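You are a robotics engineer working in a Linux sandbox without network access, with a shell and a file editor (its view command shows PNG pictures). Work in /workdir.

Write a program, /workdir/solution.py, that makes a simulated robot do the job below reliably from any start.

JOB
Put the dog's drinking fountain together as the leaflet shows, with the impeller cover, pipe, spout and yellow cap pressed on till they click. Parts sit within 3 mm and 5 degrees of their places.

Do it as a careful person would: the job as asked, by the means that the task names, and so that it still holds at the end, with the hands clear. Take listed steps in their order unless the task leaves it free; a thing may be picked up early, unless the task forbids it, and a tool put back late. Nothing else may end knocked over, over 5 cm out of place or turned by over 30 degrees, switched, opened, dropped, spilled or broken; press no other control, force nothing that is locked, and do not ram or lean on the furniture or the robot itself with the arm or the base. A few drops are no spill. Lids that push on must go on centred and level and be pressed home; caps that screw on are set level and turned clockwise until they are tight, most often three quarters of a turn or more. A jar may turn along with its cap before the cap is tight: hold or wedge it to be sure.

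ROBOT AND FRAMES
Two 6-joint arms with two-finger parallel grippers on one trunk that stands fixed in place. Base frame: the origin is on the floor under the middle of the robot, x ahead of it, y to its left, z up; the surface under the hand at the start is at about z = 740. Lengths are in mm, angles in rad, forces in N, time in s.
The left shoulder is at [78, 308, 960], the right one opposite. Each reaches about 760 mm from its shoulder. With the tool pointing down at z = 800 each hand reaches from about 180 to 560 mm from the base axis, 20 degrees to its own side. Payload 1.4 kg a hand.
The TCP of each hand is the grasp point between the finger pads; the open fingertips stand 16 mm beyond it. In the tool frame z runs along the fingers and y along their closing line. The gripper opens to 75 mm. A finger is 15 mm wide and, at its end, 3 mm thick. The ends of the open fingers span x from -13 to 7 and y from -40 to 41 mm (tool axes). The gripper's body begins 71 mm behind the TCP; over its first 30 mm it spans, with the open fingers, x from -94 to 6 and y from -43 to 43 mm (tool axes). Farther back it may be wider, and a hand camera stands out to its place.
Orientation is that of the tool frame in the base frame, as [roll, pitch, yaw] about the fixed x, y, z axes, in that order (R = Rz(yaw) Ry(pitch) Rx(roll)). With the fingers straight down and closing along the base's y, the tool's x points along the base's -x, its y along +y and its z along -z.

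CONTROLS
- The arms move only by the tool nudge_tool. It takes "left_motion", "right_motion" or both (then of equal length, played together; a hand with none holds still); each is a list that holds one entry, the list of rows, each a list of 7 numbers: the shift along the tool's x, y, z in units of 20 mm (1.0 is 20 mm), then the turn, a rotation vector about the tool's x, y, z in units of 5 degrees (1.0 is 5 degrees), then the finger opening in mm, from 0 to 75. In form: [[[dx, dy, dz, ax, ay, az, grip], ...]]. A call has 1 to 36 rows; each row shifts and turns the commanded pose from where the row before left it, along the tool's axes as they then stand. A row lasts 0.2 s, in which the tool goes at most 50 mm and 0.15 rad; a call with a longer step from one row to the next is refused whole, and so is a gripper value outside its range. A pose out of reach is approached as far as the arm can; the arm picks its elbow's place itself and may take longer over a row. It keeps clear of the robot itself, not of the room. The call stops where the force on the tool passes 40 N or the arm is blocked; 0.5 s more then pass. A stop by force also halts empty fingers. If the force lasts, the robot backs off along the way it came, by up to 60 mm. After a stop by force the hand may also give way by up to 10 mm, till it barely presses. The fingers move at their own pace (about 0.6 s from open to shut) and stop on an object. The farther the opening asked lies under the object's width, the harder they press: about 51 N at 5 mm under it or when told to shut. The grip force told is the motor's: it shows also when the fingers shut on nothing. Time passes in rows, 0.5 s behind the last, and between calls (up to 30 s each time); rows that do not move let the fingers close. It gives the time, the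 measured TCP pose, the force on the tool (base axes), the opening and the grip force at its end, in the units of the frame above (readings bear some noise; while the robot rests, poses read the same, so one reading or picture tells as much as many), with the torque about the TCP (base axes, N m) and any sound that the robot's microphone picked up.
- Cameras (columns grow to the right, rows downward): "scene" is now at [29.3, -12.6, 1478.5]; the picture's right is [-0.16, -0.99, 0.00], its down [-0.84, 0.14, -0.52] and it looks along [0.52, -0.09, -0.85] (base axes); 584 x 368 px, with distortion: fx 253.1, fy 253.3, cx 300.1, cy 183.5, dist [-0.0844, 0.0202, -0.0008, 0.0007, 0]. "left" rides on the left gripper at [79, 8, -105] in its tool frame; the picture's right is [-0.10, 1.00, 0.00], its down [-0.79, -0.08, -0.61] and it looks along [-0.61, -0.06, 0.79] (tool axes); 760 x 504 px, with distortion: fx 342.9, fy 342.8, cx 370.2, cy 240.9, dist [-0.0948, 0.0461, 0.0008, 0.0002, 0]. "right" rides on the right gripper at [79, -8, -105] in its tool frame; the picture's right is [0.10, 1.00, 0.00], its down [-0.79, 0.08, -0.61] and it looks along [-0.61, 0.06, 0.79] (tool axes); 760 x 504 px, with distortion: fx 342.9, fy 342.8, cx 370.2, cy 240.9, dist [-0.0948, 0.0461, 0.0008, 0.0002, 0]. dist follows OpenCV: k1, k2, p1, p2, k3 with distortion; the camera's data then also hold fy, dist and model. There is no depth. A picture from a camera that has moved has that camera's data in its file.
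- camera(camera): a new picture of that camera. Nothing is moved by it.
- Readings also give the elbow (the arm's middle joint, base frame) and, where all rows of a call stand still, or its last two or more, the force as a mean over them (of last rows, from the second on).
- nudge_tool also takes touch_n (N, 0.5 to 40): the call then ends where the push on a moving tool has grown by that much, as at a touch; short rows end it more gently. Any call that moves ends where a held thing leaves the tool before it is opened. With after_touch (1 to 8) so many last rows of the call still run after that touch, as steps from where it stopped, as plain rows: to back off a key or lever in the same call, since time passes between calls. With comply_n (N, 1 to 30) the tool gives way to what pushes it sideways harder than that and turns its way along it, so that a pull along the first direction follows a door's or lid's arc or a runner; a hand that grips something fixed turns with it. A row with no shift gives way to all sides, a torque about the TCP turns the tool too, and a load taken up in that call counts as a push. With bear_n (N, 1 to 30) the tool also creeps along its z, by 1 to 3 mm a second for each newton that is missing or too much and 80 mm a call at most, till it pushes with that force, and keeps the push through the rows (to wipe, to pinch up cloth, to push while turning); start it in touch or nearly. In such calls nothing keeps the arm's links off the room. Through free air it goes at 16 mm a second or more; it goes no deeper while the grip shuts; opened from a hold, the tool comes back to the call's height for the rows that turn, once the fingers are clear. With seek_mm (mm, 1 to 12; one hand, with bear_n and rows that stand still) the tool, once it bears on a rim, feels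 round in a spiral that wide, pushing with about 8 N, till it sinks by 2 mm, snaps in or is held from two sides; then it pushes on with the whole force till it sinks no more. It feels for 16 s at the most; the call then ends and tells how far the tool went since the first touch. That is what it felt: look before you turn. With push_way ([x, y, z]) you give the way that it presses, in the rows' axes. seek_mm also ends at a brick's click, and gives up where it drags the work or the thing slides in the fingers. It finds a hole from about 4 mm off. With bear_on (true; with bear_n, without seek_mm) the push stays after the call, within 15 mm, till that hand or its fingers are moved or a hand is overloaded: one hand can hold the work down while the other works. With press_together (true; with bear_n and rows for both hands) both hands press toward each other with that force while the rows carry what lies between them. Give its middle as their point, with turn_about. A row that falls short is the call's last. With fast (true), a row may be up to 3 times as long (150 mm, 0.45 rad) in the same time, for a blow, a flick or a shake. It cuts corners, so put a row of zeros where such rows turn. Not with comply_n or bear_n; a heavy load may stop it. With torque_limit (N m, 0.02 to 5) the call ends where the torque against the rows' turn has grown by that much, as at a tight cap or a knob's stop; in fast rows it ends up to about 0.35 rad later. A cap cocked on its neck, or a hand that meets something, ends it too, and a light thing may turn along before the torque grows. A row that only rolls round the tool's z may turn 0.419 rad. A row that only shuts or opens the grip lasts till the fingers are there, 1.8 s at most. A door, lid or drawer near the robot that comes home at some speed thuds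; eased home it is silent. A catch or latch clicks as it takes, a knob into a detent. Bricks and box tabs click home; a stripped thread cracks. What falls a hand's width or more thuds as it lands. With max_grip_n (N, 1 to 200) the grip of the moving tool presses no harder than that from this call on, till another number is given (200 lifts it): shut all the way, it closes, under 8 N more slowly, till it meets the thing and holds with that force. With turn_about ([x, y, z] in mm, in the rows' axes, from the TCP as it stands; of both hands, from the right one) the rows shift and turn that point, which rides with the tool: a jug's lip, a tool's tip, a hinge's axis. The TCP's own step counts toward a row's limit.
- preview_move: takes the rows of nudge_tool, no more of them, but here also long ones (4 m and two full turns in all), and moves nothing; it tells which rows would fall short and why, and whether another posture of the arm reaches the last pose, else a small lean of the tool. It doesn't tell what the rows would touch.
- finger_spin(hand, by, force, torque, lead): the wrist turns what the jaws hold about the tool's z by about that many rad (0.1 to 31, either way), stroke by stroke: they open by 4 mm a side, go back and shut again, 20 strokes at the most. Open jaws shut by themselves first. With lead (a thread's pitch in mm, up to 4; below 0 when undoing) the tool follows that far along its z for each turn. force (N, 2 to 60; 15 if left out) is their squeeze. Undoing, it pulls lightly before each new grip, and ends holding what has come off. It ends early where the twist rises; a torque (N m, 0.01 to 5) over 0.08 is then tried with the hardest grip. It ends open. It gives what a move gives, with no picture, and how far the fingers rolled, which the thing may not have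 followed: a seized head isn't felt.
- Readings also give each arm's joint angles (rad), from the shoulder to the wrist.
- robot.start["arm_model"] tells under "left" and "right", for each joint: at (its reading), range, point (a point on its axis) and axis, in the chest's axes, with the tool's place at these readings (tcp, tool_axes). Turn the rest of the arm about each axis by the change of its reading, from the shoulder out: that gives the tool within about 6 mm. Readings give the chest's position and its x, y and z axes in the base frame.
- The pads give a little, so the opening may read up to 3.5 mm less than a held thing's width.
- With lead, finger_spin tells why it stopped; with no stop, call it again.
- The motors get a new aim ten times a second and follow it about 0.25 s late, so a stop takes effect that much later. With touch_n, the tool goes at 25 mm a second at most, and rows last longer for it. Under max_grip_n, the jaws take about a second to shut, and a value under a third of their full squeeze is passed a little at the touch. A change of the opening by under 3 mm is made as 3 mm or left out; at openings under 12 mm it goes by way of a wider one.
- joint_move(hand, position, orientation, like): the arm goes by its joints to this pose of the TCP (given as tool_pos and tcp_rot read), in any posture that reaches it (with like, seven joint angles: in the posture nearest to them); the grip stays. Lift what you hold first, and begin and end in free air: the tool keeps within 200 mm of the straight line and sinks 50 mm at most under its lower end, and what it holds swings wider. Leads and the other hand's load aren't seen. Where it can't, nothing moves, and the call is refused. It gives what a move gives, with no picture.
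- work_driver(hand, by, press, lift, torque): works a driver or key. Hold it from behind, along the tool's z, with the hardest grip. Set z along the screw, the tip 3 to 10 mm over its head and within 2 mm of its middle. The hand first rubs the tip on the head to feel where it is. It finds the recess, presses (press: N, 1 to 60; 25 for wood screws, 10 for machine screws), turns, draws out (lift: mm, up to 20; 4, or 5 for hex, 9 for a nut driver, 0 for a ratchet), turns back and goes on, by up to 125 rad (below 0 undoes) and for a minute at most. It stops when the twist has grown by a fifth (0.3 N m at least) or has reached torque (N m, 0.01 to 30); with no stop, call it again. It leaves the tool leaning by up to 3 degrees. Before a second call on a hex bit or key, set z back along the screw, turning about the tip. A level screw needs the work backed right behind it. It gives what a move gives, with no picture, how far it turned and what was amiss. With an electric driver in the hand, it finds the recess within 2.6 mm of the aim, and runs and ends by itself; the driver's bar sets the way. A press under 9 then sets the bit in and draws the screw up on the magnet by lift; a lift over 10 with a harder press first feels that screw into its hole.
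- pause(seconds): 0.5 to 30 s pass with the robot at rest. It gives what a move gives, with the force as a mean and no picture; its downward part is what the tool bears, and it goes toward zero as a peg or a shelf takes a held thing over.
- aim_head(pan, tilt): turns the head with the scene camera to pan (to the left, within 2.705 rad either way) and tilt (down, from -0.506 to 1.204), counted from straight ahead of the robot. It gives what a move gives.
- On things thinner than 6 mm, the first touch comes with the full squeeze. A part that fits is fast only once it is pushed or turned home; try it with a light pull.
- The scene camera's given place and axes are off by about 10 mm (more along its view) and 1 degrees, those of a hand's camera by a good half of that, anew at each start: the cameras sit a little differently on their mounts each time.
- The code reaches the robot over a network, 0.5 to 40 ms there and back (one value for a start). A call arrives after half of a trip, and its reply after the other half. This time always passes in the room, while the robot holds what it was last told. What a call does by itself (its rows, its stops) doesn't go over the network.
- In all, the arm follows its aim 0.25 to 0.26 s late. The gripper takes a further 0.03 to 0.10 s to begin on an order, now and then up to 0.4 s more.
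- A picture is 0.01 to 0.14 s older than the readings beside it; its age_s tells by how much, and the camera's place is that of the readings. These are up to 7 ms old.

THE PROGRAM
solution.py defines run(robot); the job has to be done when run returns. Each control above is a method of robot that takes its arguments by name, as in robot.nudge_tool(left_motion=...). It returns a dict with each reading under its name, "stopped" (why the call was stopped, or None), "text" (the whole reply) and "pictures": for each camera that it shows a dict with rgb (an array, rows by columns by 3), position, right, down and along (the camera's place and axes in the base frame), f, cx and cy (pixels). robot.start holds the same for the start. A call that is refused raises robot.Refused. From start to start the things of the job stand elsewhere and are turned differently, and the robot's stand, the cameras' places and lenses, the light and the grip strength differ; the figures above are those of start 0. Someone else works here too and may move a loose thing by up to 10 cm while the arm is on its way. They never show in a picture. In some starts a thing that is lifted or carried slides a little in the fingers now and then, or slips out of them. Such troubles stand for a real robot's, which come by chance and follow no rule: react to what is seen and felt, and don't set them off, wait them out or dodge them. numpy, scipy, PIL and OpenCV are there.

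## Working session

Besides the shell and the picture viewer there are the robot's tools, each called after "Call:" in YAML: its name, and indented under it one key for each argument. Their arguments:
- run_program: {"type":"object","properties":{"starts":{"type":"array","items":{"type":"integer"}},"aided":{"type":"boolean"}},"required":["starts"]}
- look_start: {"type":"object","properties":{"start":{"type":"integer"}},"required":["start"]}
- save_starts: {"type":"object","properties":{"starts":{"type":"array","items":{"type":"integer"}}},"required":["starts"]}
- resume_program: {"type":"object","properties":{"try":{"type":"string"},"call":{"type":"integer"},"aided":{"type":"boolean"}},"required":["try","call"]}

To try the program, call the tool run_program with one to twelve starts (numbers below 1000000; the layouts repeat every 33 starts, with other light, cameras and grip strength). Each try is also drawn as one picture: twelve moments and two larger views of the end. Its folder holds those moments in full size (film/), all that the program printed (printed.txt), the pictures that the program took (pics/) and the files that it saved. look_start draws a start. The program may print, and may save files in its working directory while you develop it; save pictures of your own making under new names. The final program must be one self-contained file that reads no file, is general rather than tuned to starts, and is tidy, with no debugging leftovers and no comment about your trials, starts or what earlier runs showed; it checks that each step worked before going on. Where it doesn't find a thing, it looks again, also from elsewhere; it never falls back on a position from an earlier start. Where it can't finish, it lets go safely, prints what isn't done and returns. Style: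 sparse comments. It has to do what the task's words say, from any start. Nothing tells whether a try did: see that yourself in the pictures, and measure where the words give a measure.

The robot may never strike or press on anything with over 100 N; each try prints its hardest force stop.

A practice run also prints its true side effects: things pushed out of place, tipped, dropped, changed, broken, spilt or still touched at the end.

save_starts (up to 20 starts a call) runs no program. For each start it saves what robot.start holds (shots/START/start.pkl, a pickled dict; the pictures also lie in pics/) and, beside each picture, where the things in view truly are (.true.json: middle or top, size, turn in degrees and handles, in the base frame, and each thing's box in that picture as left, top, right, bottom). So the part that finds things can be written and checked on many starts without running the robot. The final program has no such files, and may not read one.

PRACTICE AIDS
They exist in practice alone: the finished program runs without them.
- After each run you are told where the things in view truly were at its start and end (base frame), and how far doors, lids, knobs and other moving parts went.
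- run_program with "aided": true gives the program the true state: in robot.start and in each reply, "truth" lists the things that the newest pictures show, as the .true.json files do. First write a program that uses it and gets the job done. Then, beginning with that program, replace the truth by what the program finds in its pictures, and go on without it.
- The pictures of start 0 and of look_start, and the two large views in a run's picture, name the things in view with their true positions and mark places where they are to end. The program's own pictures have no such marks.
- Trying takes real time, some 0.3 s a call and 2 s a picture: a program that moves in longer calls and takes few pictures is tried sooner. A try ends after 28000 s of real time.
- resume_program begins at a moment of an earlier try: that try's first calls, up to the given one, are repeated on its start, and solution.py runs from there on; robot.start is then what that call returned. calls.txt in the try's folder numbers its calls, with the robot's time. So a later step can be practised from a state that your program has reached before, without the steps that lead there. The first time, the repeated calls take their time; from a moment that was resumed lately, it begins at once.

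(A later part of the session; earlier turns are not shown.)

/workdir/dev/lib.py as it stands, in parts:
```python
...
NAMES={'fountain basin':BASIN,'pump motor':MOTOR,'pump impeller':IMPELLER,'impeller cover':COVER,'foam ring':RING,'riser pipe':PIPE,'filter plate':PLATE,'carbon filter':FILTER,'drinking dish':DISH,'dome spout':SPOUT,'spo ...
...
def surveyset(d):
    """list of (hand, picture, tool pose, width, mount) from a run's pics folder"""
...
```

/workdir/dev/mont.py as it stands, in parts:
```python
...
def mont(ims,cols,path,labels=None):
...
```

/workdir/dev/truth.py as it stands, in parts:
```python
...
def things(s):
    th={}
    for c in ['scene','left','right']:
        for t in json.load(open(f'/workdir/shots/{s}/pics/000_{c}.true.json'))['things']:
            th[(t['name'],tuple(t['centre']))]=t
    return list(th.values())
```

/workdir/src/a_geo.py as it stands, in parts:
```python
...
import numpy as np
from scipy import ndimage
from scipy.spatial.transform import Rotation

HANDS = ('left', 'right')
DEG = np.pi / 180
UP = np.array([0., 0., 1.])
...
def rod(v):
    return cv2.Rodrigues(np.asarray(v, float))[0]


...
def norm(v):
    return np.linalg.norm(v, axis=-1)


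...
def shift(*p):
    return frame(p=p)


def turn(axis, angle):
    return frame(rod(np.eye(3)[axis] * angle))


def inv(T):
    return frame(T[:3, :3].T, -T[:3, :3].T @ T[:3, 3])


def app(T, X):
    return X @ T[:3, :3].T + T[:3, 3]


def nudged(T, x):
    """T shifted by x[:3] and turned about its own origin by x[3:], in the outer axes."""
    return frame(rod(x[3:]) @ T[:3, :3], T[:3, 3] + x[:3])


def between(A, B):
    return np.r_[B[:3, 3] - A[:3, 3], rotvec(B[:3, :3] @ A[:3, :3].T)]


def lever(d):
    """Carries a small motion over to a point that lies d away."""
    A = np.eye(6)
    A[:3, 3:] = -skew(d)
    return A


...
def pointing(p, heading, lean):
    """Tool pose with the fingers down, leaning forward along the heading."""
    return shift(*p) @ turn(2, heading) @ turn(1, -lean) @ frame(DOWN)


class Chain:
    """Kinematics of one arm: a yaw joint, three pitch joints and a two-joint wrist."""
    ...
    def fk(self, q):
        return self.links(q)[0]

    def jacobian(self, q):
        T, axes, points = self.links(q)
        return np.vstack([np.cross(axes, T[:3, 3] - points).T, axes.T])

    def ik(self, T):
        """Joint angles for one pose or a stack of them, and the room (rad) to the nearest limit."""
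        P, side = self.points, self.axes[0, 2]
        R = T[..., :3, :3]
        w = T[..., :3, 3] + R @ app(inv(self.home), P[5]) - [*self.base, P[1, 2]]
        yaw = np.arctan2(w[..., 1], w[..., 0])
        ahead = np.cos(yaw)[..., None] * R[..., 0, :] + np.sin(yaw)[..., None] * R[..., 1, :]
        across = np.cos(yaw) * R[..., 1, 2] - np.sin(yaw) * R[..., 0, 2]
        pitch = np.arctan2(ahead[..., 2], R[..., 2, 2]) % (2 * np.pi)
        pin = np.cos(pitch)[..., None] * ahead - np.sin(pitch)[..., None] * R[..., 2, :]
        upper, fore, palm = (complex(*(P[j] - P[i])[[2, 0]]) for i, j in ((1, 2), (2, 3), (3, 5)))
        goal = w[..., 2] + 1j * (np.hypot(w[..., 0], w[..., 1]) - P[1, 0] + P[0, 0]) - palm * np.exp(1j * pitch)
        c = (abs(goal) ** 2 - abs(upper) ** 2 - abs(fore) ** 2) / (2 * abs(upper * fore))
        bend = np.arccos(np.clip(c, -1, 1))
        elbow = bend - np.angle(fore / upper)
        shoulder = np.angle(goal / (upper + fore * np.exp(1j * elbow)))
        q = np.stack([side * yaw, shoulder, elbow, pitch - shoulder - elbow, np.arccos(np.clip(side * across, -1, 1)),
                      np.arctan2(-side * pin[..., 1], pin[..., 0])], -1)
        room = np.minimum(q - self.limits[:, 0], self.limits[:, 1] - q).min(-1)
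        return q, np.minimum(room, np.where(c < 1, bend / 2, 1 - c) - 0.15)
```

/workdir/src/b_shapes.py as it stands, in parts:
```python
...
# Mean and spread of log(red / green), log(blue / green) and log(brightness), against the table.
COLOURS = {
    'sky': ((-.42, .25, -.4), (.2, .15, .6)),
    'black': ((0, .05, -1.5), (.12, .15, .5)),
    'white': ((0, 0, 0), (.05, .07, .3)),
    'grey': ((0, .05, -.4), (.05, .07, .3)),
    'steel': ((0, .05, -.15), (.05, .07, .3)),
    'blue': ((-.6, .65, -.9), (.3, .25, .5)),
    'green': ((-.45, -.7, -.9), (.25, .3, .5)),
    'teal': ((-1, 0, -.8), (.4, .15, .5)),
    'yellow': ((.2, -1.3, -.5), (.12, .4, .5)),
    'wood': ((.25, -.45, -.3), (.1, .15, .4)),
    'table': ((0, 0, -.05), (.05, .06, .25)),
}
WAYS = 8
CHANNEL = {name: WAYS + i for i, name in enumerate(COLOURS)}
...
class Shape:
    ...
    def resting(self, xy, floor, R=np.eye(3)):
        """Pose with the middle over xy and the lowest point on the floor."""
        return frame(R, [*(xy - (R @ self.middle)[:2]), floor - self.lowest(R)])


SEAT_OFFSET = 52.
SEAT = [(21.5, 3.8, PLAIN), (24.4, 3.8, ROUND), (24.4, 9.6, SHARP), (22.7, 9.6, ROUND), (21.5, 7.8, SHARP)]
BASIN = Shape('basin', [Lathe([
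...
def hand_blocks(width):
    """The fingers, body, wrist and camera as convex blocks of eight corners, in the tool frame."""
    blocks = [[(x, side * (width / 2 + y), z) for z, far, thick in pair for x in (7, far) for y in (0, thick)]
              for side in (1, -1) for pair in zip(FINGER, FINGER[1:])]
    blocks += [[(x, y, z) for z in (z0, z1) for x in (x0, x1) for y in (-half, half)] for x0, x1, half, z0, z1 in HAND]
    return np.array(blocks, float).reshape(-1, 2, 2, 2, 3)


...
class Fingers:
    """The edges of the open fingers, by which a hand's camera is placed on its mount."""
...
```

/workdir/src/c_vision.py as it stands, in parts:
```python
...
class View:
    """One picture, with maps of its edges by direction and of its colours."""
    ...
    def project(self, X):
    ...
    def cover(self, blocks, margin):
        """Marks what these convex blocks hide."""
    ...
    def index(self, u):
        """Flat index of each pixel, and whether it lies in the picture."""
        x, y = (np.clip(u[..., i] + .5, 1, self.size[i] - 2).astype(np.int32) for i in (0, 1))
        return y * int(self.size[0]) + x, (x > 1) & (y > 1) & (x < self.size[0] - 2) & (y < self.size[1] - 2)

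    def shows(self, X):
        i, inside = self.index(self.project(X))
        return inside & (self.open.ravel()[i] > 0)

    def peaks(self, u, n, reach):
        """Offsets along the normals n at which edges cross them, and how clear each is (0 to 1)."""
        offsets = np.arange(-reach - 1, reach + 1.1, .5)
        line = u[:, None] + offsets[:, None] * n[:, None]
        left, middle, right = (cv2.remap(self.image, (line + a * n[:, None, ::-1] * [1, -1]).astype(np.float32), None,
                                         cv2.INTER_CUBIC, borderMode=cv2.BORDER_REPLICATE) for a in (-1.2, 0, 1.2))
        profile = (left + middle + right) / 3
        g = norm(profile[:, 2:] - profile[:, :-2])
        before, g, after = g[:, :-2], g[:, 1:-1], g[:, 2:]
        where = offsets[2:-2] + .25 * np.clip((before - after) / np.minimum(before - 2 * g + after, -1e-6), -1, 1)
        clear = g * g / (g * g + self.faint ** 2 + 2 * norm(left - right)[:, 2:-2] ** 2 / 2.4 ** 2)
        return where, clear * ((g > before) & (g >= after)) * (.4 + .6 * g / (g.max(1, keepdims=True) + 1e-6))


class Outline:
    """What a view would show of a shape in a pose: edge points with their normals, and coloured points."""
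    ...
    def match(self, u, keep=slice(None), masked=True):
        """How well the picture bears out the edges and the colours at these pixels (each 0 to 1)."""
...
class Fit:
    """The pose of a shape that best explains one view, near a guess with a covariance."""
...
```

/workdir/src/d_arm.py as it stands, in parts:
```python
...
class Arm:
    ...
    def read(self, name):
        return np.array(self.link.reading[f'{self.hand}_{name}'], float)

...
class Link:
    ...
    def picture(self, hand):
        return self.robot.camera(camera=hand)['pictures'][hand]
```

View /workdir/start0/pics/000_scene.png

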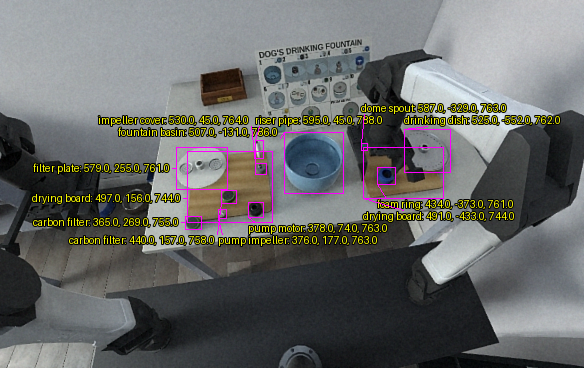

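```bash
cd /workdir; cat dev/truth.py dev/mont.py dev/mk.sh dev/e5.py; python3 -c "
import json
j=json.load(open('shots/0/pics/000_scene.true.json'))
print(json.dumps(j)[:2500])"; ls shots/0 shots/0/pics; ls runs/010_start33 runs/010_start33/pics
```

```text
import json
def things(s):
    th={}
    for c in ['scene','left','right']:
        for t in json.load(open(f'/workdir/shots/{s}/pics/000_{c}.true.json'))['things']:
            th[(t['name'],tuple(t['centre']))]=t
    return list(th.values())
import pickle,sys,numpy as np,cv2
def mont(ims,cols,path,labels=None):
    h=max(i.shape[0] for i in ims);w=max(i.shape[1] for i in ims)
    rows=-(-len(ims)//cols);W=np.zeros((rows*h,cols*w,3),np.uint8)
    for k,i in enumerate(ims):
        i=np.ascontiguousarray(i).copy()
        if labels: cv2.putText(i,str(labels[k]),(3,14),0,0.5,(255,255,0),1)
        W[k//cols*h:k//cols*h+i.shape[0],k%cols*w:k%cols*w+i.shape[1]]=i
    cv2.imwrite(path,W[:,:,::-1])
#!/bin/bash
cd /workdir; cat dev/head.py dev/kin.py dev/base.py dev/$1.py > solution.py

import pickle,time
def run(robot):
    link=Link(robot);arms={h:Arm(link,h) for h in HANDS};log=[]
    def shot(h):
        c=robot.camera(camera=h);log.append(dict(cam=h,pic=c['pictures'][h],r={k:v for k,v in link.reading.items() if k not in('pictures','truth')},truth=c.get('truth')))
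    for h,ts in (('right',[(260,-160),(400,-110),(460,-400),(270,-430)]),('left',[(270,130),(400,50),(460,230),(270,330)])):
        a=arms[h];a.grip=0.
        for t in ts:
            d=np.array(t)-a.chain.base;hd=np.arctan2(d[1],d[0])*0.6
            q,room=a.chain.ik(pointing([*t,985],hd,5*DEG));assert room>0,(t,q)
            a.move([q]);shot(h)
    pickle.dump(dict(start=robot.start,log=log),open('log.pkl','wb'))
{"time_s": 0.0, "things": [{"name": "fountain basin", "centre": [507.0, -131.0, 786.0], "size": [192.0, 192.0, 92.0], "yaw": 164.0, "tilt": 0, "foot_top_z": [740.0, 832.0], "box": [284, 132, 343, 193]}, {"name": "pump motor", "centre": [378.0, 74.0, 763.0], "size": [42.0, 42.0, 28.0], "yaw": 5.0, "tilt": 0, "foot_top_z": [749.0, 777.0], "box": [248, 202, 263, 217]}, {"name": "pump impeller", "centre": [376.0, 177.0, 763.0], "size": [22.0, 22.0, 29.0], "yaw": 167.0, "tilt": 0, "foot_top_z": [749.0, 778.0], "box": [218, 209, 226, 218]}, {"name": "foam ring", "centre": [434.0, -373.0, 761.0], "size": [56.0, 56.0, 24.0], "yaw": -26.0, "tilt": 0, "foot_top_z": [749.0, 773.0], "box": [377, 167, 395, 184]}, {"name": "filter plate", "centre": [579.0, 255.0, 761.0], "size": [178.0, 178.0, 24.0], "yaw": -89.0, "tilt": 0, "foot_top_z": [749.0, 773.0], "box": [176, 147, 227, 189]}, {"name": "carbon filter", "centre": [365.0, 269.0, 755.0], "size": [42.0, 42.0, 18.0], "yaw": -129.0, "tilt": 21, "foot_top_z": [736.0, 774.0], "box": [185, 216, 201, 229]}, {"name": "carbon filter", "centre": [440.0, 157.0, 758.0], "size": [42.0, 42.0, 18.0], "yaw": -91.0, "tilt": 0, "foot_top_z": [749.0, 767.0], "box": [221, 190, 236, 203]}, {"name": "drinking dish", "centre": [525.0, -552.0, 762.0], "size": [194.0, 194.0, 26.0], "yaw": -17.0, "tilt": 0, "foot_top_z": [749.0, 775.0], "box":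 [404, 129, 450, 172]}, {"name": "impeller cover", "centre": [530.0, 45.0, 764.0], "size": [34.0, 34.0, 31.0], "yaw": -91.0, "tilt": 0, "foot_top_z": [749.0, 780.0], "box": [255, 163, 266, 174]}, {"name": "riser pipe", "centre": [595.0, 45.0, 788.0], "size": [18.0, 17.0, 77.0], "yaw": -91.0, "tilt": 0, "foot_top_z": [749.0, 826.0], "box": [255, 140, 263, 158]}, {"name": "dome spout", "centre": [587.0, -329.0, 763.0], "size": [52.0, 52.0, 28.0], "yaw": -91.0, "tilt": 0, "foot_top_z": [749.0, 777.0], "box": [361, 143, 367, 150]}, {"name": "drying board", "centre": [491.0, -433.0, 744.0], "size": [270.0, 250.0, 9.0], "yaw": -91.0, "tilt": 0, "foot_top_z": [740.0, 749.0], "box": [363, 147, 443, 198]}, {"name": "drying board", "centre": [497.0, 156.0, 744.0], "size": [270.0, 250.0, 9.0], "yaw": -91.0, "tilt": 0, "foot_top_z": [740.0, 749.0], "box": [187, 151, 272, 222]}]}
shots/0:
pics
start.pkl

shots/0/pics:
000_left.json
000_left.png
000_left.true.json
000_right.json
000_right.png
000_right.true.json
000_scene.json
000_scene.png
000_scene.true.json
runs/010_start33:
calls.txt
film
film.png
log.pkl
pics
printed.txt
solution.py

runs/010_start33/pics:
000_left.json
000_left.png
000_right.json
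000_right.png
000_scene.json
000_scene.png
002_right.json
002_right.png
004_right.json
004_right.png
007_right.json
007_right.png
009_right.json
009_right.png
011_left.json
011_left.png
014_left.json
014_left.png
016_left.json
016_left.png
018_left.json
018_left.png
```

```bash
cd /workdir; python3 - <<'E'
import sys;sys.path.insert(0,'dev')
from lib import *
for s in range(33):
    th=things(s)
    print(s,[(t['name'][:14],t['centre'],t['size'],t['yaw']) for t in th if t['name'] not in NAMES and t['name']!='drying board'][:3]) if s<8 else None
L=pickle.load(open('runs/010_start33/log.pkl','rb'));print(L.keys(),L['log'][0].keys(),L['log'][0]['pic'].keys(),L['log'][0]['r'].keys())
st=L['start'];c=Chain(st,'left');print(c.limits,c.base,c.points)
mont([l['pic']['rgb'][::-1,::-1] for l in L['log']],3,'out/a.png')
E
```

```text
0 []
1 []
2 []
3 []
4 []
5 []
6 []
7 [('leaflet', [679.0, -85.0, 873.0], [420.0, 193.0, 265.0], -90.0)]
dict_keys(['start', 'log']) dict_keys(['cam', 'pic', 'r', 'truth']) dict_keys(['position', 'right', 'down', 'along', 'f', 'cx', 'cy', 'fy', 'dist', 'model', 'age_s', 'rgb']) dict_keys(['stopped', 'text', 'time_s', 'left_tool_pos', 'left_tcp_rot', 'left_ft_force', 'left_wrist_torque', 'left_width', 'left_finger_force', 'left_joint angles', 'left_elbow', 'right_tool_pos', 'right_tcp_rot', 'right_ft_force', 'right_wrist_torque', 'right_width', 'right_finger_force', 'right_joint angles', 'right_elbow', "right joints allow a turn about the tool's z of", 'chest position', 'chest axes', 'head pan, tilt'])
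[[-2.58  3.02]
 [-1.54  2.06]
 [ 0.03  3.05]
 [-1.54  1.54]
 [ 0.03  3.11]
 [-2.06  2.06]] [ 60.1 300.1] [[  60.1   300.1   918.9 ]
 [  80.1   300.1   959.8 ]
 [  80.08  300.1  1223.82]
 [  20.13  300.1  1468.89]
 [  20.21  300.1  1542.8 ]
 [  20.21  300.1  1542.8 ]]
```

View /workdir/out/a.png

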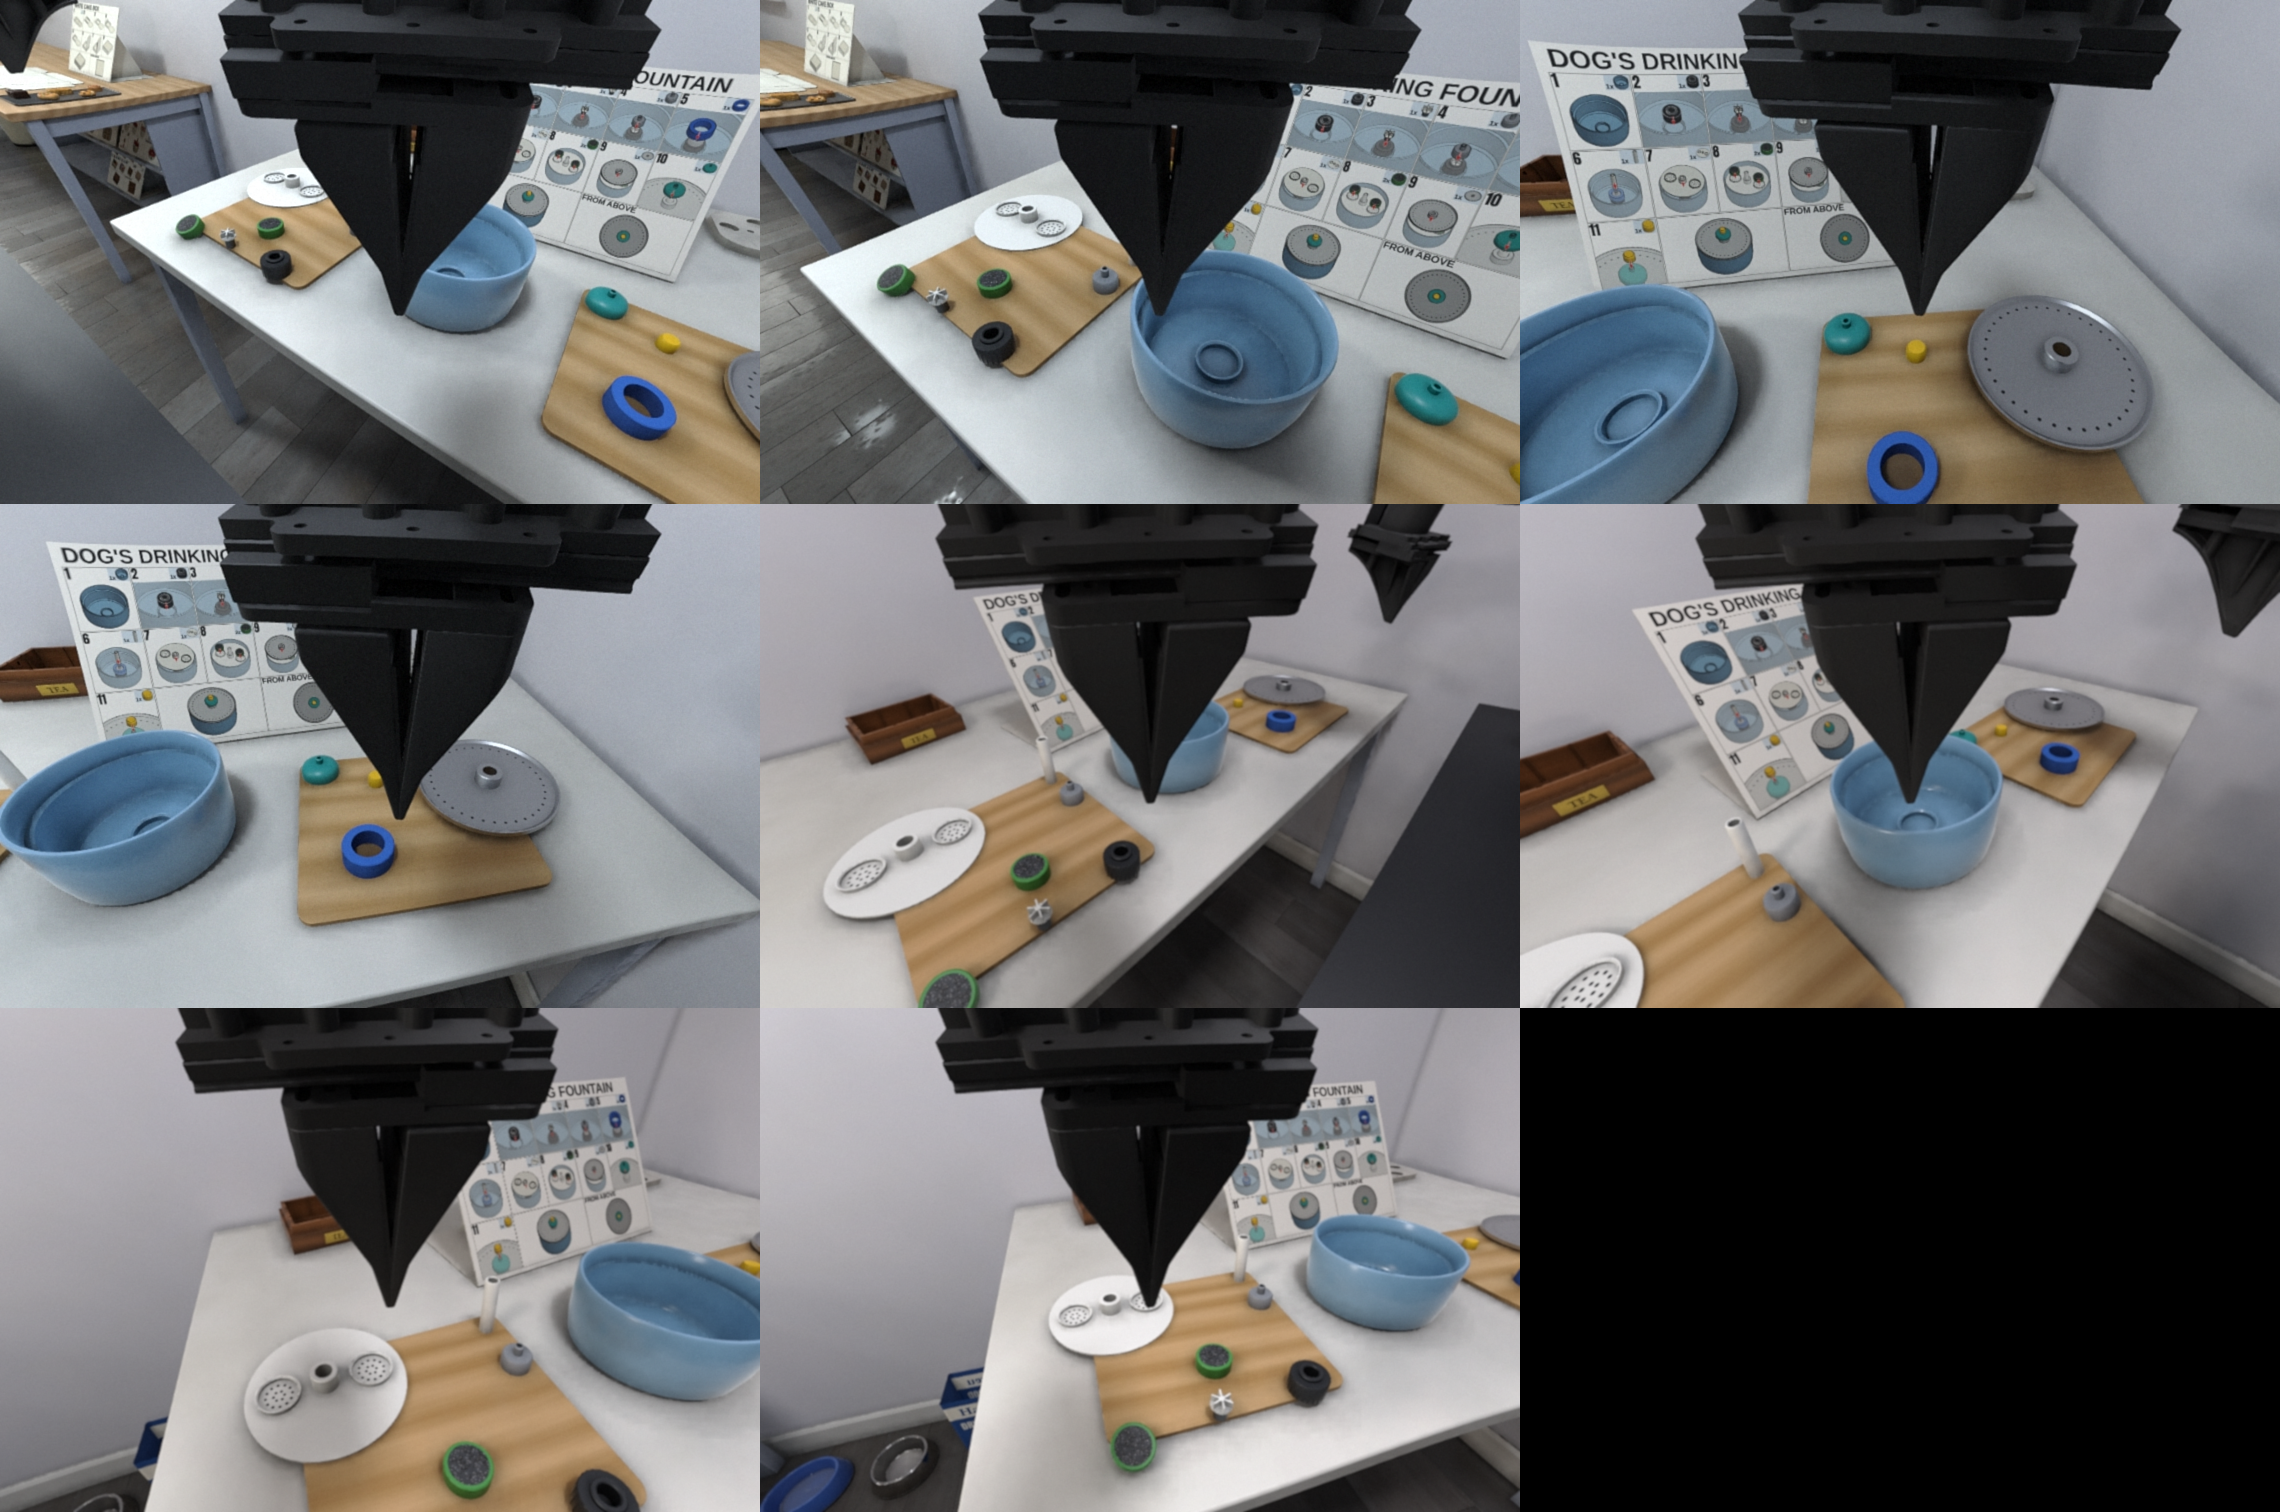

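```bash
cd /workdir; python3 - <<'E'
import re
p='src/b_shapes.py';s=open(p).read()
a=s.index("COLOURS = {");b=s.index("WAYS = 8")
s=s[:a]+'''COLOURS = {
    'sky': ((-.28, .19, -.6), (.11, .08, .45)),
    'black': ((.02, 0, -1.4), (.12, .14, .55)),
    'white': ((.01, -.01, 0), (.05, .06, .35)),
    'grey': ((.01, .03, -.6), (.05, .06, .3)),
    'steel': ((.01, .03, -.35), (.05, .06, .28)),
    'blue': ((-.5, .6, -.9), (.25, .2, .5)),
    'green': ((-.36, -.62, -1.2), (.2, .2, .55)),
    'teal': ((-.8, 0, -.85), (.3, .1, .5)),
    'yellow': ((.2, -1.2, -.6), (.12, .3, .5)),
    'wood': ((.24, -.48, -.3), (.08, .14, .4)),
    'table': ((0, 0, -.03), (.04, .05, .22)),
}
'''+s[b:]
s=s.replace('''SEAT_OFFSET = 52.
''','''class Board:
    """A drying board."""
    name, half, height, radius, reach = 'board', np.array([125., 135.]), 9., 184., 184.
    middle = UP * height / 2

    def features(self, eye, step):
        rows = [[x, y, self.height, 1, 0, 0, CHANNEL['wood']] for x in range(-105, 106, 35) for y in range(-105, 106, 35)]
        for out, along in ((0, 1), (1, 0)):
            for side in (1, -1):
                for at in np.arange(18 - self.half[along], self.half[along] - 18, 2 * step):
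                    row = np.array([0, 0, self.height * (side * eye[out] < self.half[out] + 10), 0, 0, 0, -1.])
                    row[[out, along, 3 + along]] = side * self.half[out], at, 1
                    rows.append(row)
        return np.array(rows)

    def distance(self, X):
        d = abs(X - self.middle) - [*self.half, self.height / 2]
        return norm(np.maximum(d, 0)) + np.minimum(d.max(1), 0)


BOARD = Board()
SEAT_OFFSET = 52.
''')
open(p,'w').write(s)
p='src/a_geo.py';s=open(p).read()
s=s.replace('def ik(self, T):','def ik(self, T, offsets=0.):').replace("pin[..., 0])], -1)\n","pin[..., 0])], -1) - offsets\n")
s=s.replace("from scipy import ndimage\n","from scipy import ndimage\nfrom scipy.linalg import block_diag\n")
open(p,'w').write(s)
E
cat > src/e_world.py <<'E'


# ---------------------------------------------------------------- where things are

TABLE = 740.


def doubt(T, sideways, along, lean, spin=.001, pivot=None):
    """Covariance of a pose, by spreads across and along its z; the turns are about the pivot."""
    R = block_diag(T[:3, :3], T[:3, :3])
    A = lever(T[:3, 3] - pivot) @ R if pivot is not None else R
    return A @ np.diag([sideways, sideways, along, lean, lean, spin]) ** 2 @ A.T


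class Tracker:
    """One Kalman filter over the errors of the arms, the cameras and the things."""

    def __init__(self):
        self.P, self.nodes = np.zeros((0, 0)), []

    def add(self, node, prior):
        node.slot = slice(len(self.P), len(self.P) + len(prior))
        self.P = block_diag(self.P, prior)
        self.nodes.append(node)

    def fade(self, slot, keep, fresh):
        self.P[slot] *= keep
        self.P[:, slot] *= keep
        self.P[slot, slot] += fresh

    def update(self, H, information, pull):
        PH = self.P @ H.T
        K = PH @ np.linalg.inv(np.eye(len(H)) + information @ H @ PH)
        self.P -= K @ information @ PH.T
        self.P = (self.P + self.P.T) / 2
        for node in self.nodes:
            node.correct(K[node.slot] @ pull)


class Tool:
    """Where a hand truly is: its readings, corrected by joint offsets, a shift and a drifting rest."""
    OFFSETS = np.array([.45, .4, .4, 2, 1.5, 2.4]) * DEG
    DRIFT = np.array([.8, .8, .8, .33 * DEG, .33 * DEG, .17 * DEG])

    def __init__(self, tracker, chain, q):
        self.tracker, self.chain, self.q = tracker, chain, q
        self.rest = chain.ik(pointing([400, chain.base[1], TABLE + 60], 0, 0))[0]
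        self.x = np.zeros(15)
        tracker.add(self, np.diag(np.r_[self.OFFSETS, 2, 2, 4, self.DRIFT]) ** 2)
        self.correct(0)

    def correct(self, dx):
        self.x += dx
        offsets = self.x[:6]
        self.extra = self.x[9:].copy()
        self.extra[:3] += self.x[6:9] + (self.chain.fk(self.rest) - self.chain.fk(self.rest + offsets))[:3, 3]
        self.T = nudged(self.chain.fk(self.q + offsets), self.extra)
        self.G = np.hstack([self.chain.jacobian(self.q + offsets), np.eye(6, 3), np.eye(6)])
        self.G[:3, :6] -= self.chain.jacobian(self.rest + offsets)[:3]

    def moved(self, q):
        d = between(self.chain.fk(self.q), self.chain.fk(q))
        keep = np.exp(-(norm(d[:3]) + 200 * norm(d[3:]) + 2) / 300)
        self.tracker.fade(slice(self.slot.stop - 6, self.slot.stop), keep, (1 - keep ** 2) * np.diag(self.DRIFT) ** 2)
        self.q = q
        self.x[9:] *= keep
        self.correct(0)

    def sensitivity(self):
        G = np.zeros((6, len(self.tracker.P)))
        G[:, self.slot] = self.G
        return G

    def joints(self, T):
        """Readings at which the hand truly stands at T (one or many), and the room left in the joints."""
        T = T.copy()
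        T[..., :3, :3] = rod(-self.extra[3:]) @ T[..., :3, :3]
        T[..., :3, 3] -= self.extra[:3]
        return self.chain.ik(T, self.x[:6])


class Body:
    """A thing or a camera, placed in the room or on a parent. The seventh error is that of its apparent size."""

    def __init__(self, tracker, shape=None):
        self.tracker, self.shape = tracker, shape
        self.parent, self.local, self.size = None, None, 0.
        self.seen, self.missed = 0., 0
        tracker.add(self, np.diag([0] * 6 + [.002 + .1 / shape.reach if shape else 0]) ** 2)
        self.place = slice(self.slot.start, self.slot.stop - 1)

    @property
    def T(self):
        return self.parent.T @ self.local if self.parent else self.local

    @property
    def centre(self):
        return app(self.T, self.shape.middle)

    def axes(self):
        R = self.parent.T[:3, :3] if self.parent else np.eye(3)
        return block_diag(R, R)

    def put(self, T, prior, parent=None):
        self.parent, self.local, self.missed = parent, inv(parent.T) @ T if parent else T, 0
        self.loosen(prior, 0.)

    def loosen(self, prior, keep=1.):
        self.tracker.fade(self.place, keep, self.axes().T @ prior @ self.axes())

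    def correct(self, dx):
        self.size += dx[6]
        if self.local is not None:
            self.local = nudged(self.local, dx[:6])

    def sensitivity(self):
        G = np.zeros((6, len(self.tracker.P)))
        G[:, self.place] = self.axes()
        return G + lever(self.T[:3, 3] - self.parent.T[:3, 3]) @ self.parent.sensitivity() if self.parent else G

    def against(self, other):
        """How the errors move this body as seen from the other."""
        return self.sensitivity() - lever(self.T[:3, 3] - other.T[:3, 3]) @ other.sensitivity()

    def covariance(self, other):
        H = self.against(other)
        return H @ self.tracker.P @ H.T

    def apparent(self, camera):
        """The pose in which it should appear to the camera, and how that depends on the errors."""
        H, ray = self.against(camera), self.centre - camera.T[:3, 3]
        H[:3, self.slot.stop - 1] = ray
        return shift(*self.size * ray) @ self.T, H

    def absorb(self, fit, camera, loose):
        """Takes a fit in. If it is too far from what was expected, the body has moved by about loose."""
        guess, H = self.apparent(camera)
        L = lever(guess[:3, 3] - self.centre)
        along = np.outer(fit.ray, fit.ray)
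        floor = L @ block_diag((.05 + .0007 * fit.range) ** 2 * np.eye(3) + (.003 * fit.range) ** 2 * along,
                               (.003 + .15 / self.shape.reach) ** 2 * np.eye(3)) @ L.T
        soften = np.linalg.inv(np.eye(6) + fit.information @ floor)
        information = soften @ fit.information
        pull = soften @ (fit.pull + fit.information @ between(guess, fit.T))
        S = H @ self.tracker.P @ H.T
        move = S @ np.linalg.solve(np.eye(6) + information @ S, pull)
        surprise = move @ np.linalg.solve(S + 1e-3 * floor, move)
        if surprise > 16:
            self.loosen(loose * min(surprise / 60, 1))
        self.tracker.update(H, information, pull)
        self.seen, self.missed = fit.score, 0
        return surprise
E
```

```text
(no output)
```

```bash
cd /workdir; cat > src/f_scene.py <<'E'


class Shot:
    """A hand camera's picture with the readings beside it."""

    def __init__(self, hand, picture, q, width):
        self.hand, self.picture, self.q, self.width = hand, picture, q, width


class Scene:
    """What is known of the table, and the ways to learn it from pictures."""
    CELL = 4.
    CORNER = np.array([200., -760.])
    GRID = CORNER + CELL * np.indices((140, 350)).transpose(1, 2, 0)
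    LIKELY, SURE = .3, .42

    def __init__(self, arms, pictures):
        self.tracker = Tracker()
        self.tools, self.cameras, self.white = {}, {}, {}
        for hand, arm in arms.items():
            view = View(pictures[hand])
            view.T = inv(arm.pose) @ view.T
            fit = Fit(view, Fingers(arm.width), np.eye(4), doubt(np.eye(4), 5, 5, .01, .01, view.T[:3, 3]))
            tool = self.tools[hand] = Tool(self.tracker, arm.chain, arm.q)
            T = tool.T @ inv(fit.T) @ view.T
            self.cameras[hand] = Body(self.tracker)
            self.cameras[hand].put(T, doubt(T, .3, .6, .005, .003, tool.T[:3, 3]), tool)
        self.basin, self.boards = Body(self.tracker, BASIN), []
        self.parts = [Body(self.tracker, shape) for shape in
                      (MOTOR, IMPELLER, COVER, RING, PIPE, PLATE, FILTER, FILTER, DISH, SPOUT, CAP)]
        self.bare = None

    def bodies(self):
        return [body for body in (self.basin, *self.boards, *self.parts) if body.local is not None]

    def floor(self, xy):
        z = np.full(np.shape(xy)[:-1], TABLE)
        for board in self.boards:
            z[(abs((xy - board.T[:2, 3]) @ board.T[:2, :2]) < BOARD.half).all(-1)] = TABLE + BOARD.height
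        return z

    def view(self, shot):
        view, tool = View(shot.picture, self.white[shot.hand]), self.tools[shot.hand]
        tool.moved(shot.q)
        view.T, view.hand, view.width = self.cameras[shot.hand].T, shot.hand, shot.width
        view.cover(app(tool.T, hand_blocks(shot.width)[:-2]), 3)
        return view

    def fit(self, view, body, T, prior):
        in_front = None
        if body.parent is self.tools[view.hand]:
            back = inv(body.parent.T)

            def in_front(X):
                X = app(back, X)
                return (X[:, 0] > 7) | (abs(X[:, 1]) < view.width / 2 - 1.5)
        others = [other for other in self.bodies() if other is not body and other.shape is not BOARD]
        return Fit(view, body.shape, T, prior, others, in_front)

    def looseness(self, body):
        """How a body moves when it moves unnoticed."""
        if body.shape in (BASIN, BOARD):
            return doubt(body.T, 4, .05, .001, .02 * (body.shape is BOARD) + .001)
        spin = .05 if body.shape is PLATE else .001
        if body.parent is self.basin:
            return doubt(body.T, 1, 3, .03, spin)
        if body.parent:
            return doubt(body.T, 1.5, 4, .08, spin, body.parent.T[:3, 3])
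        return doubt(body.T, 4, 1.5, .06, spin)

    def observe(self, view, bodies=None):
        """Fits the bodies that the view should show, and counts it against those that it doesn't."""
        camera = self.cameras[view.hand]
        for body in self.bodies() if bodies is None else bodies:
            view.T = camera.T
            if not view.faces(body.centre, body.shape.reach):
                continue
            T, loose = body.apparent(camera)[0], self.looseness(body)
            prior = body.covariance(camera) + doubt(T, .4, .4, .3 / body.shape.reach)
            fit = self.fit(view, body, T, prior + .02 * loose)
            if fit.count < 16 or fit.share < .2:
                continue
            if fit.score < .8 * max(body.seen, .5):
                fit = max(fit, self.fit(view, body, T, prior + loose), key=lambda f: f.score - .05 * (f is not fit))
            if fit.score > self.LIKELY:
                body.absorb(fit, camera, loose)
            elif fit.share > .5:
                body.missed += 1
        view.T = camera.T

    def paint(self, shots, colours, z):
        """Maps over the table of how much these colours show at height z."""
        X = np.dstack([self.GRID, np.full(self.GRID.shape[:2], z)])
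        total, count = 0, .3
        for shot in shots:
            view = self.view(shot)
            i, shown = view.index(view.project(X))[0], view.shows(X)
            weight = shown * (400 / norm(X - view.T[:3, 3])) ** 2
            total = total + weight * np.array([view.maps[CHANNEL[colour]].ravel()[i] / 255 for colour in colours])
            count = count + weight
        return total / count

    def balance(self, shots):
        """Takes each camera's white from the bright part of the table."""
        X = np.dstack([self.GRID, np.full(self.GRID.shape[:2], TABLE)])[30:110:2, 60:-60:2].reshape(-1, 3)
        for hand in HANDS:
            views = [View(shot.picture) for shot in shots if shot.hand == hand]
            rgb = np.vstack([view.image.reshape(-1, 3)[view.index(view.project(X[view.shows(X)]))[0]] for view in views])
            low, high = np.percentile(rgb.min(1), [65, 92])
            self.white[hand] = np.median(rgb[(rgb.min(1) >= low) & (rgb.min(1) <= high)], 0)

    def find_basin(self, shots):
        sky = ndimage.gaussian_filter(self.paint(shots, ['sky'], TABLE + 50)[0], 45 / self.CELL)
        T = BASIN.resting(self.GRID[np.unravel_index(sky.argmax(), sky.shape)], TABLE)
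        self.basin.put(T, doubt(T, 25, .05, .001))
        self.basin.seen = 0.
        for shot in sorted(shots, key=lambda shot: -Outline(self.view(shot), BASIN, T).count):
            self.observe(self.view(shot), [self.basin])
        return self.basin.seen > self.LIKELY

    def find_boards(self, shots):
        wood = ndimage.binary_opening(self.paint(shots, ['wood'], TABLE + BOARD.height)[0] > .3, iterations=2)
        labels, count = ndimage.label(ndimage.binary_closing(wood, iterations=2))
        for label in range(1, count + 1):
            xy, sides, angle = cv2.minAreaRect(self.GRID[labels == label].astype(np.float32))
            if 215 < min(sides) and max(sides) < 300:
                T = shift(*xy, TABLE) @ turn(2, (angle + 90 * (sides[0] > sides[1])) * DEG)
                self.boards.append(Body(self.tracker, BOARD))
                self.boards[-1].put(T, doubt(T, 6, .05, .001, .04))
        for shot in shots:
            self.observe(self.view(shot))
        self.bare = self.paint(shots, ['table'], TABLE)[0]

    def sweep(self, view, shape, R, wanted):
        """How well the view shows the shape, turned by R, resting on each half cell that is wanted."""
        scores = np.zeros([2 * n for n in wanted.shape], np.float32)
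        offsets = self.CELL / 2 * np.indices((20, 20)).reshape(2, -1).T
        for i, j in np.argwhere(wanted.reshape(-1, 10, wanted.shape[1] // 10, 10).any((1, 3))) * 10:
            xy = self.GRID[i, j] + offsets
            places = np.c_[xy, self.floor(xy)]
            T = shape.resting(xy.mean(0), TABLE + 5, R)
            if not view.shows(places).any():
                continue
            line = Outline(view, shape, T, in_front=lambda X: True)
            if line.share < .5:
                continue
            keep = np.random.default_rng(0).permutation(len(line.X))[:90]
            X = (line.X[keep] + (places - [*xy.mean(0), TABLE + 5])[:, None]).astype(np.float32)
            edges, colours = line.match(view.project(X), keep)
            scores[2 * i:2 * i + 20, 2 * j:2 * j + 20] = (edges * (.15 + colours)).reshape(20, 20)
        return scores
E
python3 - <<'E'
p='/workdir/src/c_vision.py';s=open(p).read()
s=s.replace('''    def peaks(self''','''    def faces(self, centre, reach):
        """Whether some of this ball may lie in the picture."""
        Y = app(inv(self.T), centre)
        return Y[2] > 0 and (abs(Y[:2]) < .6 * self.size / self.focal * Y[2] + 1.4 * reach).all()

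    def peaks(self''')
open(p,'w').write(s)
E
cat >> dev/lib.py <<'E'
class FakeArm:
    def __init__(s,st,h,T):s.chain=Chain(st,h);s.pose=T;s.q=s.chain.ik(T)[0];s.width=75.
def scene_of(d):
    s,st,out=surveyset(d);arms={h:FakeArm(st,h,[o for o in out if o[0]==h][0][2]) for h in HANDS}
    sc=Scene(arms,{h:[o for o in out if o[0]==h][0][1] for h in HANDS})
    return s,sc,[Shot(h,p,arms[h].chain.ik(T)[0],w) for h,p,T,w,M in out]
E
cat > dev/t20.py <<'E'
from lib import *
ims=[]
for d in sorted(glob.glob('runs/01[01]_*')):
    t0=time.time();s,sc,shots=scene_of(d);t1=time.time()
    sc.balance(shots);ok=sc.find_basin(shots);t2=time.time();sc.find_boards(shots)
    th=things(s%33);b=[t for t in th if t['name']=='fountain basin'][0]
    print(d[5:],len(shots),ok,'%.2f'%sc.basin.seen,sc.basin.T[:2,3]-b['centre'][:2],[ (min((bd.T[:2,3]-t['centre'][:2] for t in th if t['name']=='drying board'),key=norm),round(bd.seen,2)) for bd in sc.boards],sc.white['left'],sc.white['right'],'%.1f %.1f'%(t2-t1,time.time()-t2))
    w=sc.paint(shots,['wood','table','sky'],745.)
    ims.append((255*np.moveaxis(w,0,-1)[::-1,::-1]).astype(np.uint8))
mont(ims,4,'out/a.png')
E
python3 dev/t20.py
```

```text
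010_start33 10 True 0.52 [ 0.04 -0.32] [(array([-1.61, -0.54]), np.float64(0.38)), (array([-0.2 ,  1.12]), np.float64(0.46))] [184.68 181.87 180.69] [167.14 172.6  176.26] 1.4 1.3
010_start37 10 True 0.57 [-1.03  0.72] [(array([-0.51, -0.93]), np.float64(0.73)), (array([-2.  , -4.22]), np.float64(0.33))] [188.88 176.01 161.4 ] [193.41 175.72 159.  ] 1.3 1.2
010_start41 10 True 0.55 [-0.62 -0.59] [(array([-2.43, -1.06]), np.float64(0.34)), (array([-2.12,  1.22]), np.float64(0.42))] [149.04 135.36 126.7 ] [150.84 140.47 134.93] 1.4 1.3
010_start42 10 True 0.55 [ 0.82 -0.21] [(array([-0.47,  2.19]), np.float64(0.55)), (array([-0.47, -1.79]), np.float64(0.47))] [159.85 154.14 147.99] [137.09 135.11 130.3 ] 1.4 1.3
011_start35 7 True 0.61 [-0.74  0.67] [(array([0.47, 0.96]), np.float64(0.48)), (array([-3.77, -1.65]), np.float64(0.34))] [148.06 150.03 149.83] [168.36 158.7  147.42] 1.0 1.0
011_start37 7 True 0.59 [-0.31 -0.92] [(array([-0.85, -1.88]), np.float64(0.47)), (array([-4.87,  0.34]), np.float64(0.39))] [189.33 176.16 160.25] [188.56 171.65 155.45] 1.0 0.9
011_start40 7 True 0.65 [ 0.47 -0.11] [(array([1.96, 0.34]), np.float64(0.51)), (array([-1.63, -0.54]), np.float64(0.43))] [142.36 145.2  146.82] [130.26 124.14 123.17] 1.0 1.0
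011_start41 7 True 0.58 [-0.87 -1.61] [(array([-1.17,  0.35]), np.float64(0.46)), (array([-1.23, -1.35]), np.float64(0.45))] [150.22 136.28 127.95] [152.25 141.37 135.59] 1.0 1.0
011_start42 7 True 0.57 [ 2.01 -2.1 ] [(array([2.26, 1.27]), np.float64(0.55)), (array([-0.29, -4.2 ]), np.float64(0.49))] [158.09 152.94 149.66] [138.33 136.96 131.57] 1.0 1.0
011_start44 7 True 0.54 [ 0.34 -1.85] [(array([4.38, 1.51]), np.float64(0.42)), (array([-1.22, -2.79]), np.float64(0.39))] [163.38 155.67 146.33] [188.96 175.16 161.59] 1.0 1.0
011_start47 7 True 0.67 [-1.12 -1.34] [(array([-0.57, -2.13]), np.float64(0.41)), (array([-1.51,  0.78]), np.float64(0.48))] [208.59 188.85 177.53] [190.82 175.39 168.26] 1.1 1.0
011_start48 7 True 0.68 [-2.33  0.16] [(array([ -2.42, 573.32]), np.float64(0.41)), (array([1.41, 0.11]), np.float64(0.32))] [198.71 199.91 188.16] [166.51 160.9  155.  ] 1.1 1.0
011_start49 7 True 0.65 [-0.46  0.95] [(array([ 3.58, -1.06]), np.float64(0.55))] [171.27 166.67 155.47] [181.12 177.24 167.2 ] 1.0 0.9
011_start52 7 True 0.65 [1.62 0.2 ] [(array([ 0.67, -0.94]), np.float64(0.45)), (array([0.54, 2.55]), np.float64(0.49))] [162.16 149.36 139.45] [126.41 119.92 115.96] 1.0 1.0
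011_start54 7 True 0.59 [0.29 0.03] [(array([1.07, 0.18]), np.float64(0.46)), (array([-1.97,  1.33]), np.float64(0.52))] [176.6  163.49 152.77] [155.12 135.52 121.88] 1.1 1.1
011_start65 7 True 0.60 [-1.04 -0.03] [(array([0.09, 0.69]), np.float64(0.5)), (array([-1.97, -1.34]), np.float64(0.39))] [185.55 178.77 166.16] [148.43 148.1  140.08] 1.1 1.0
```

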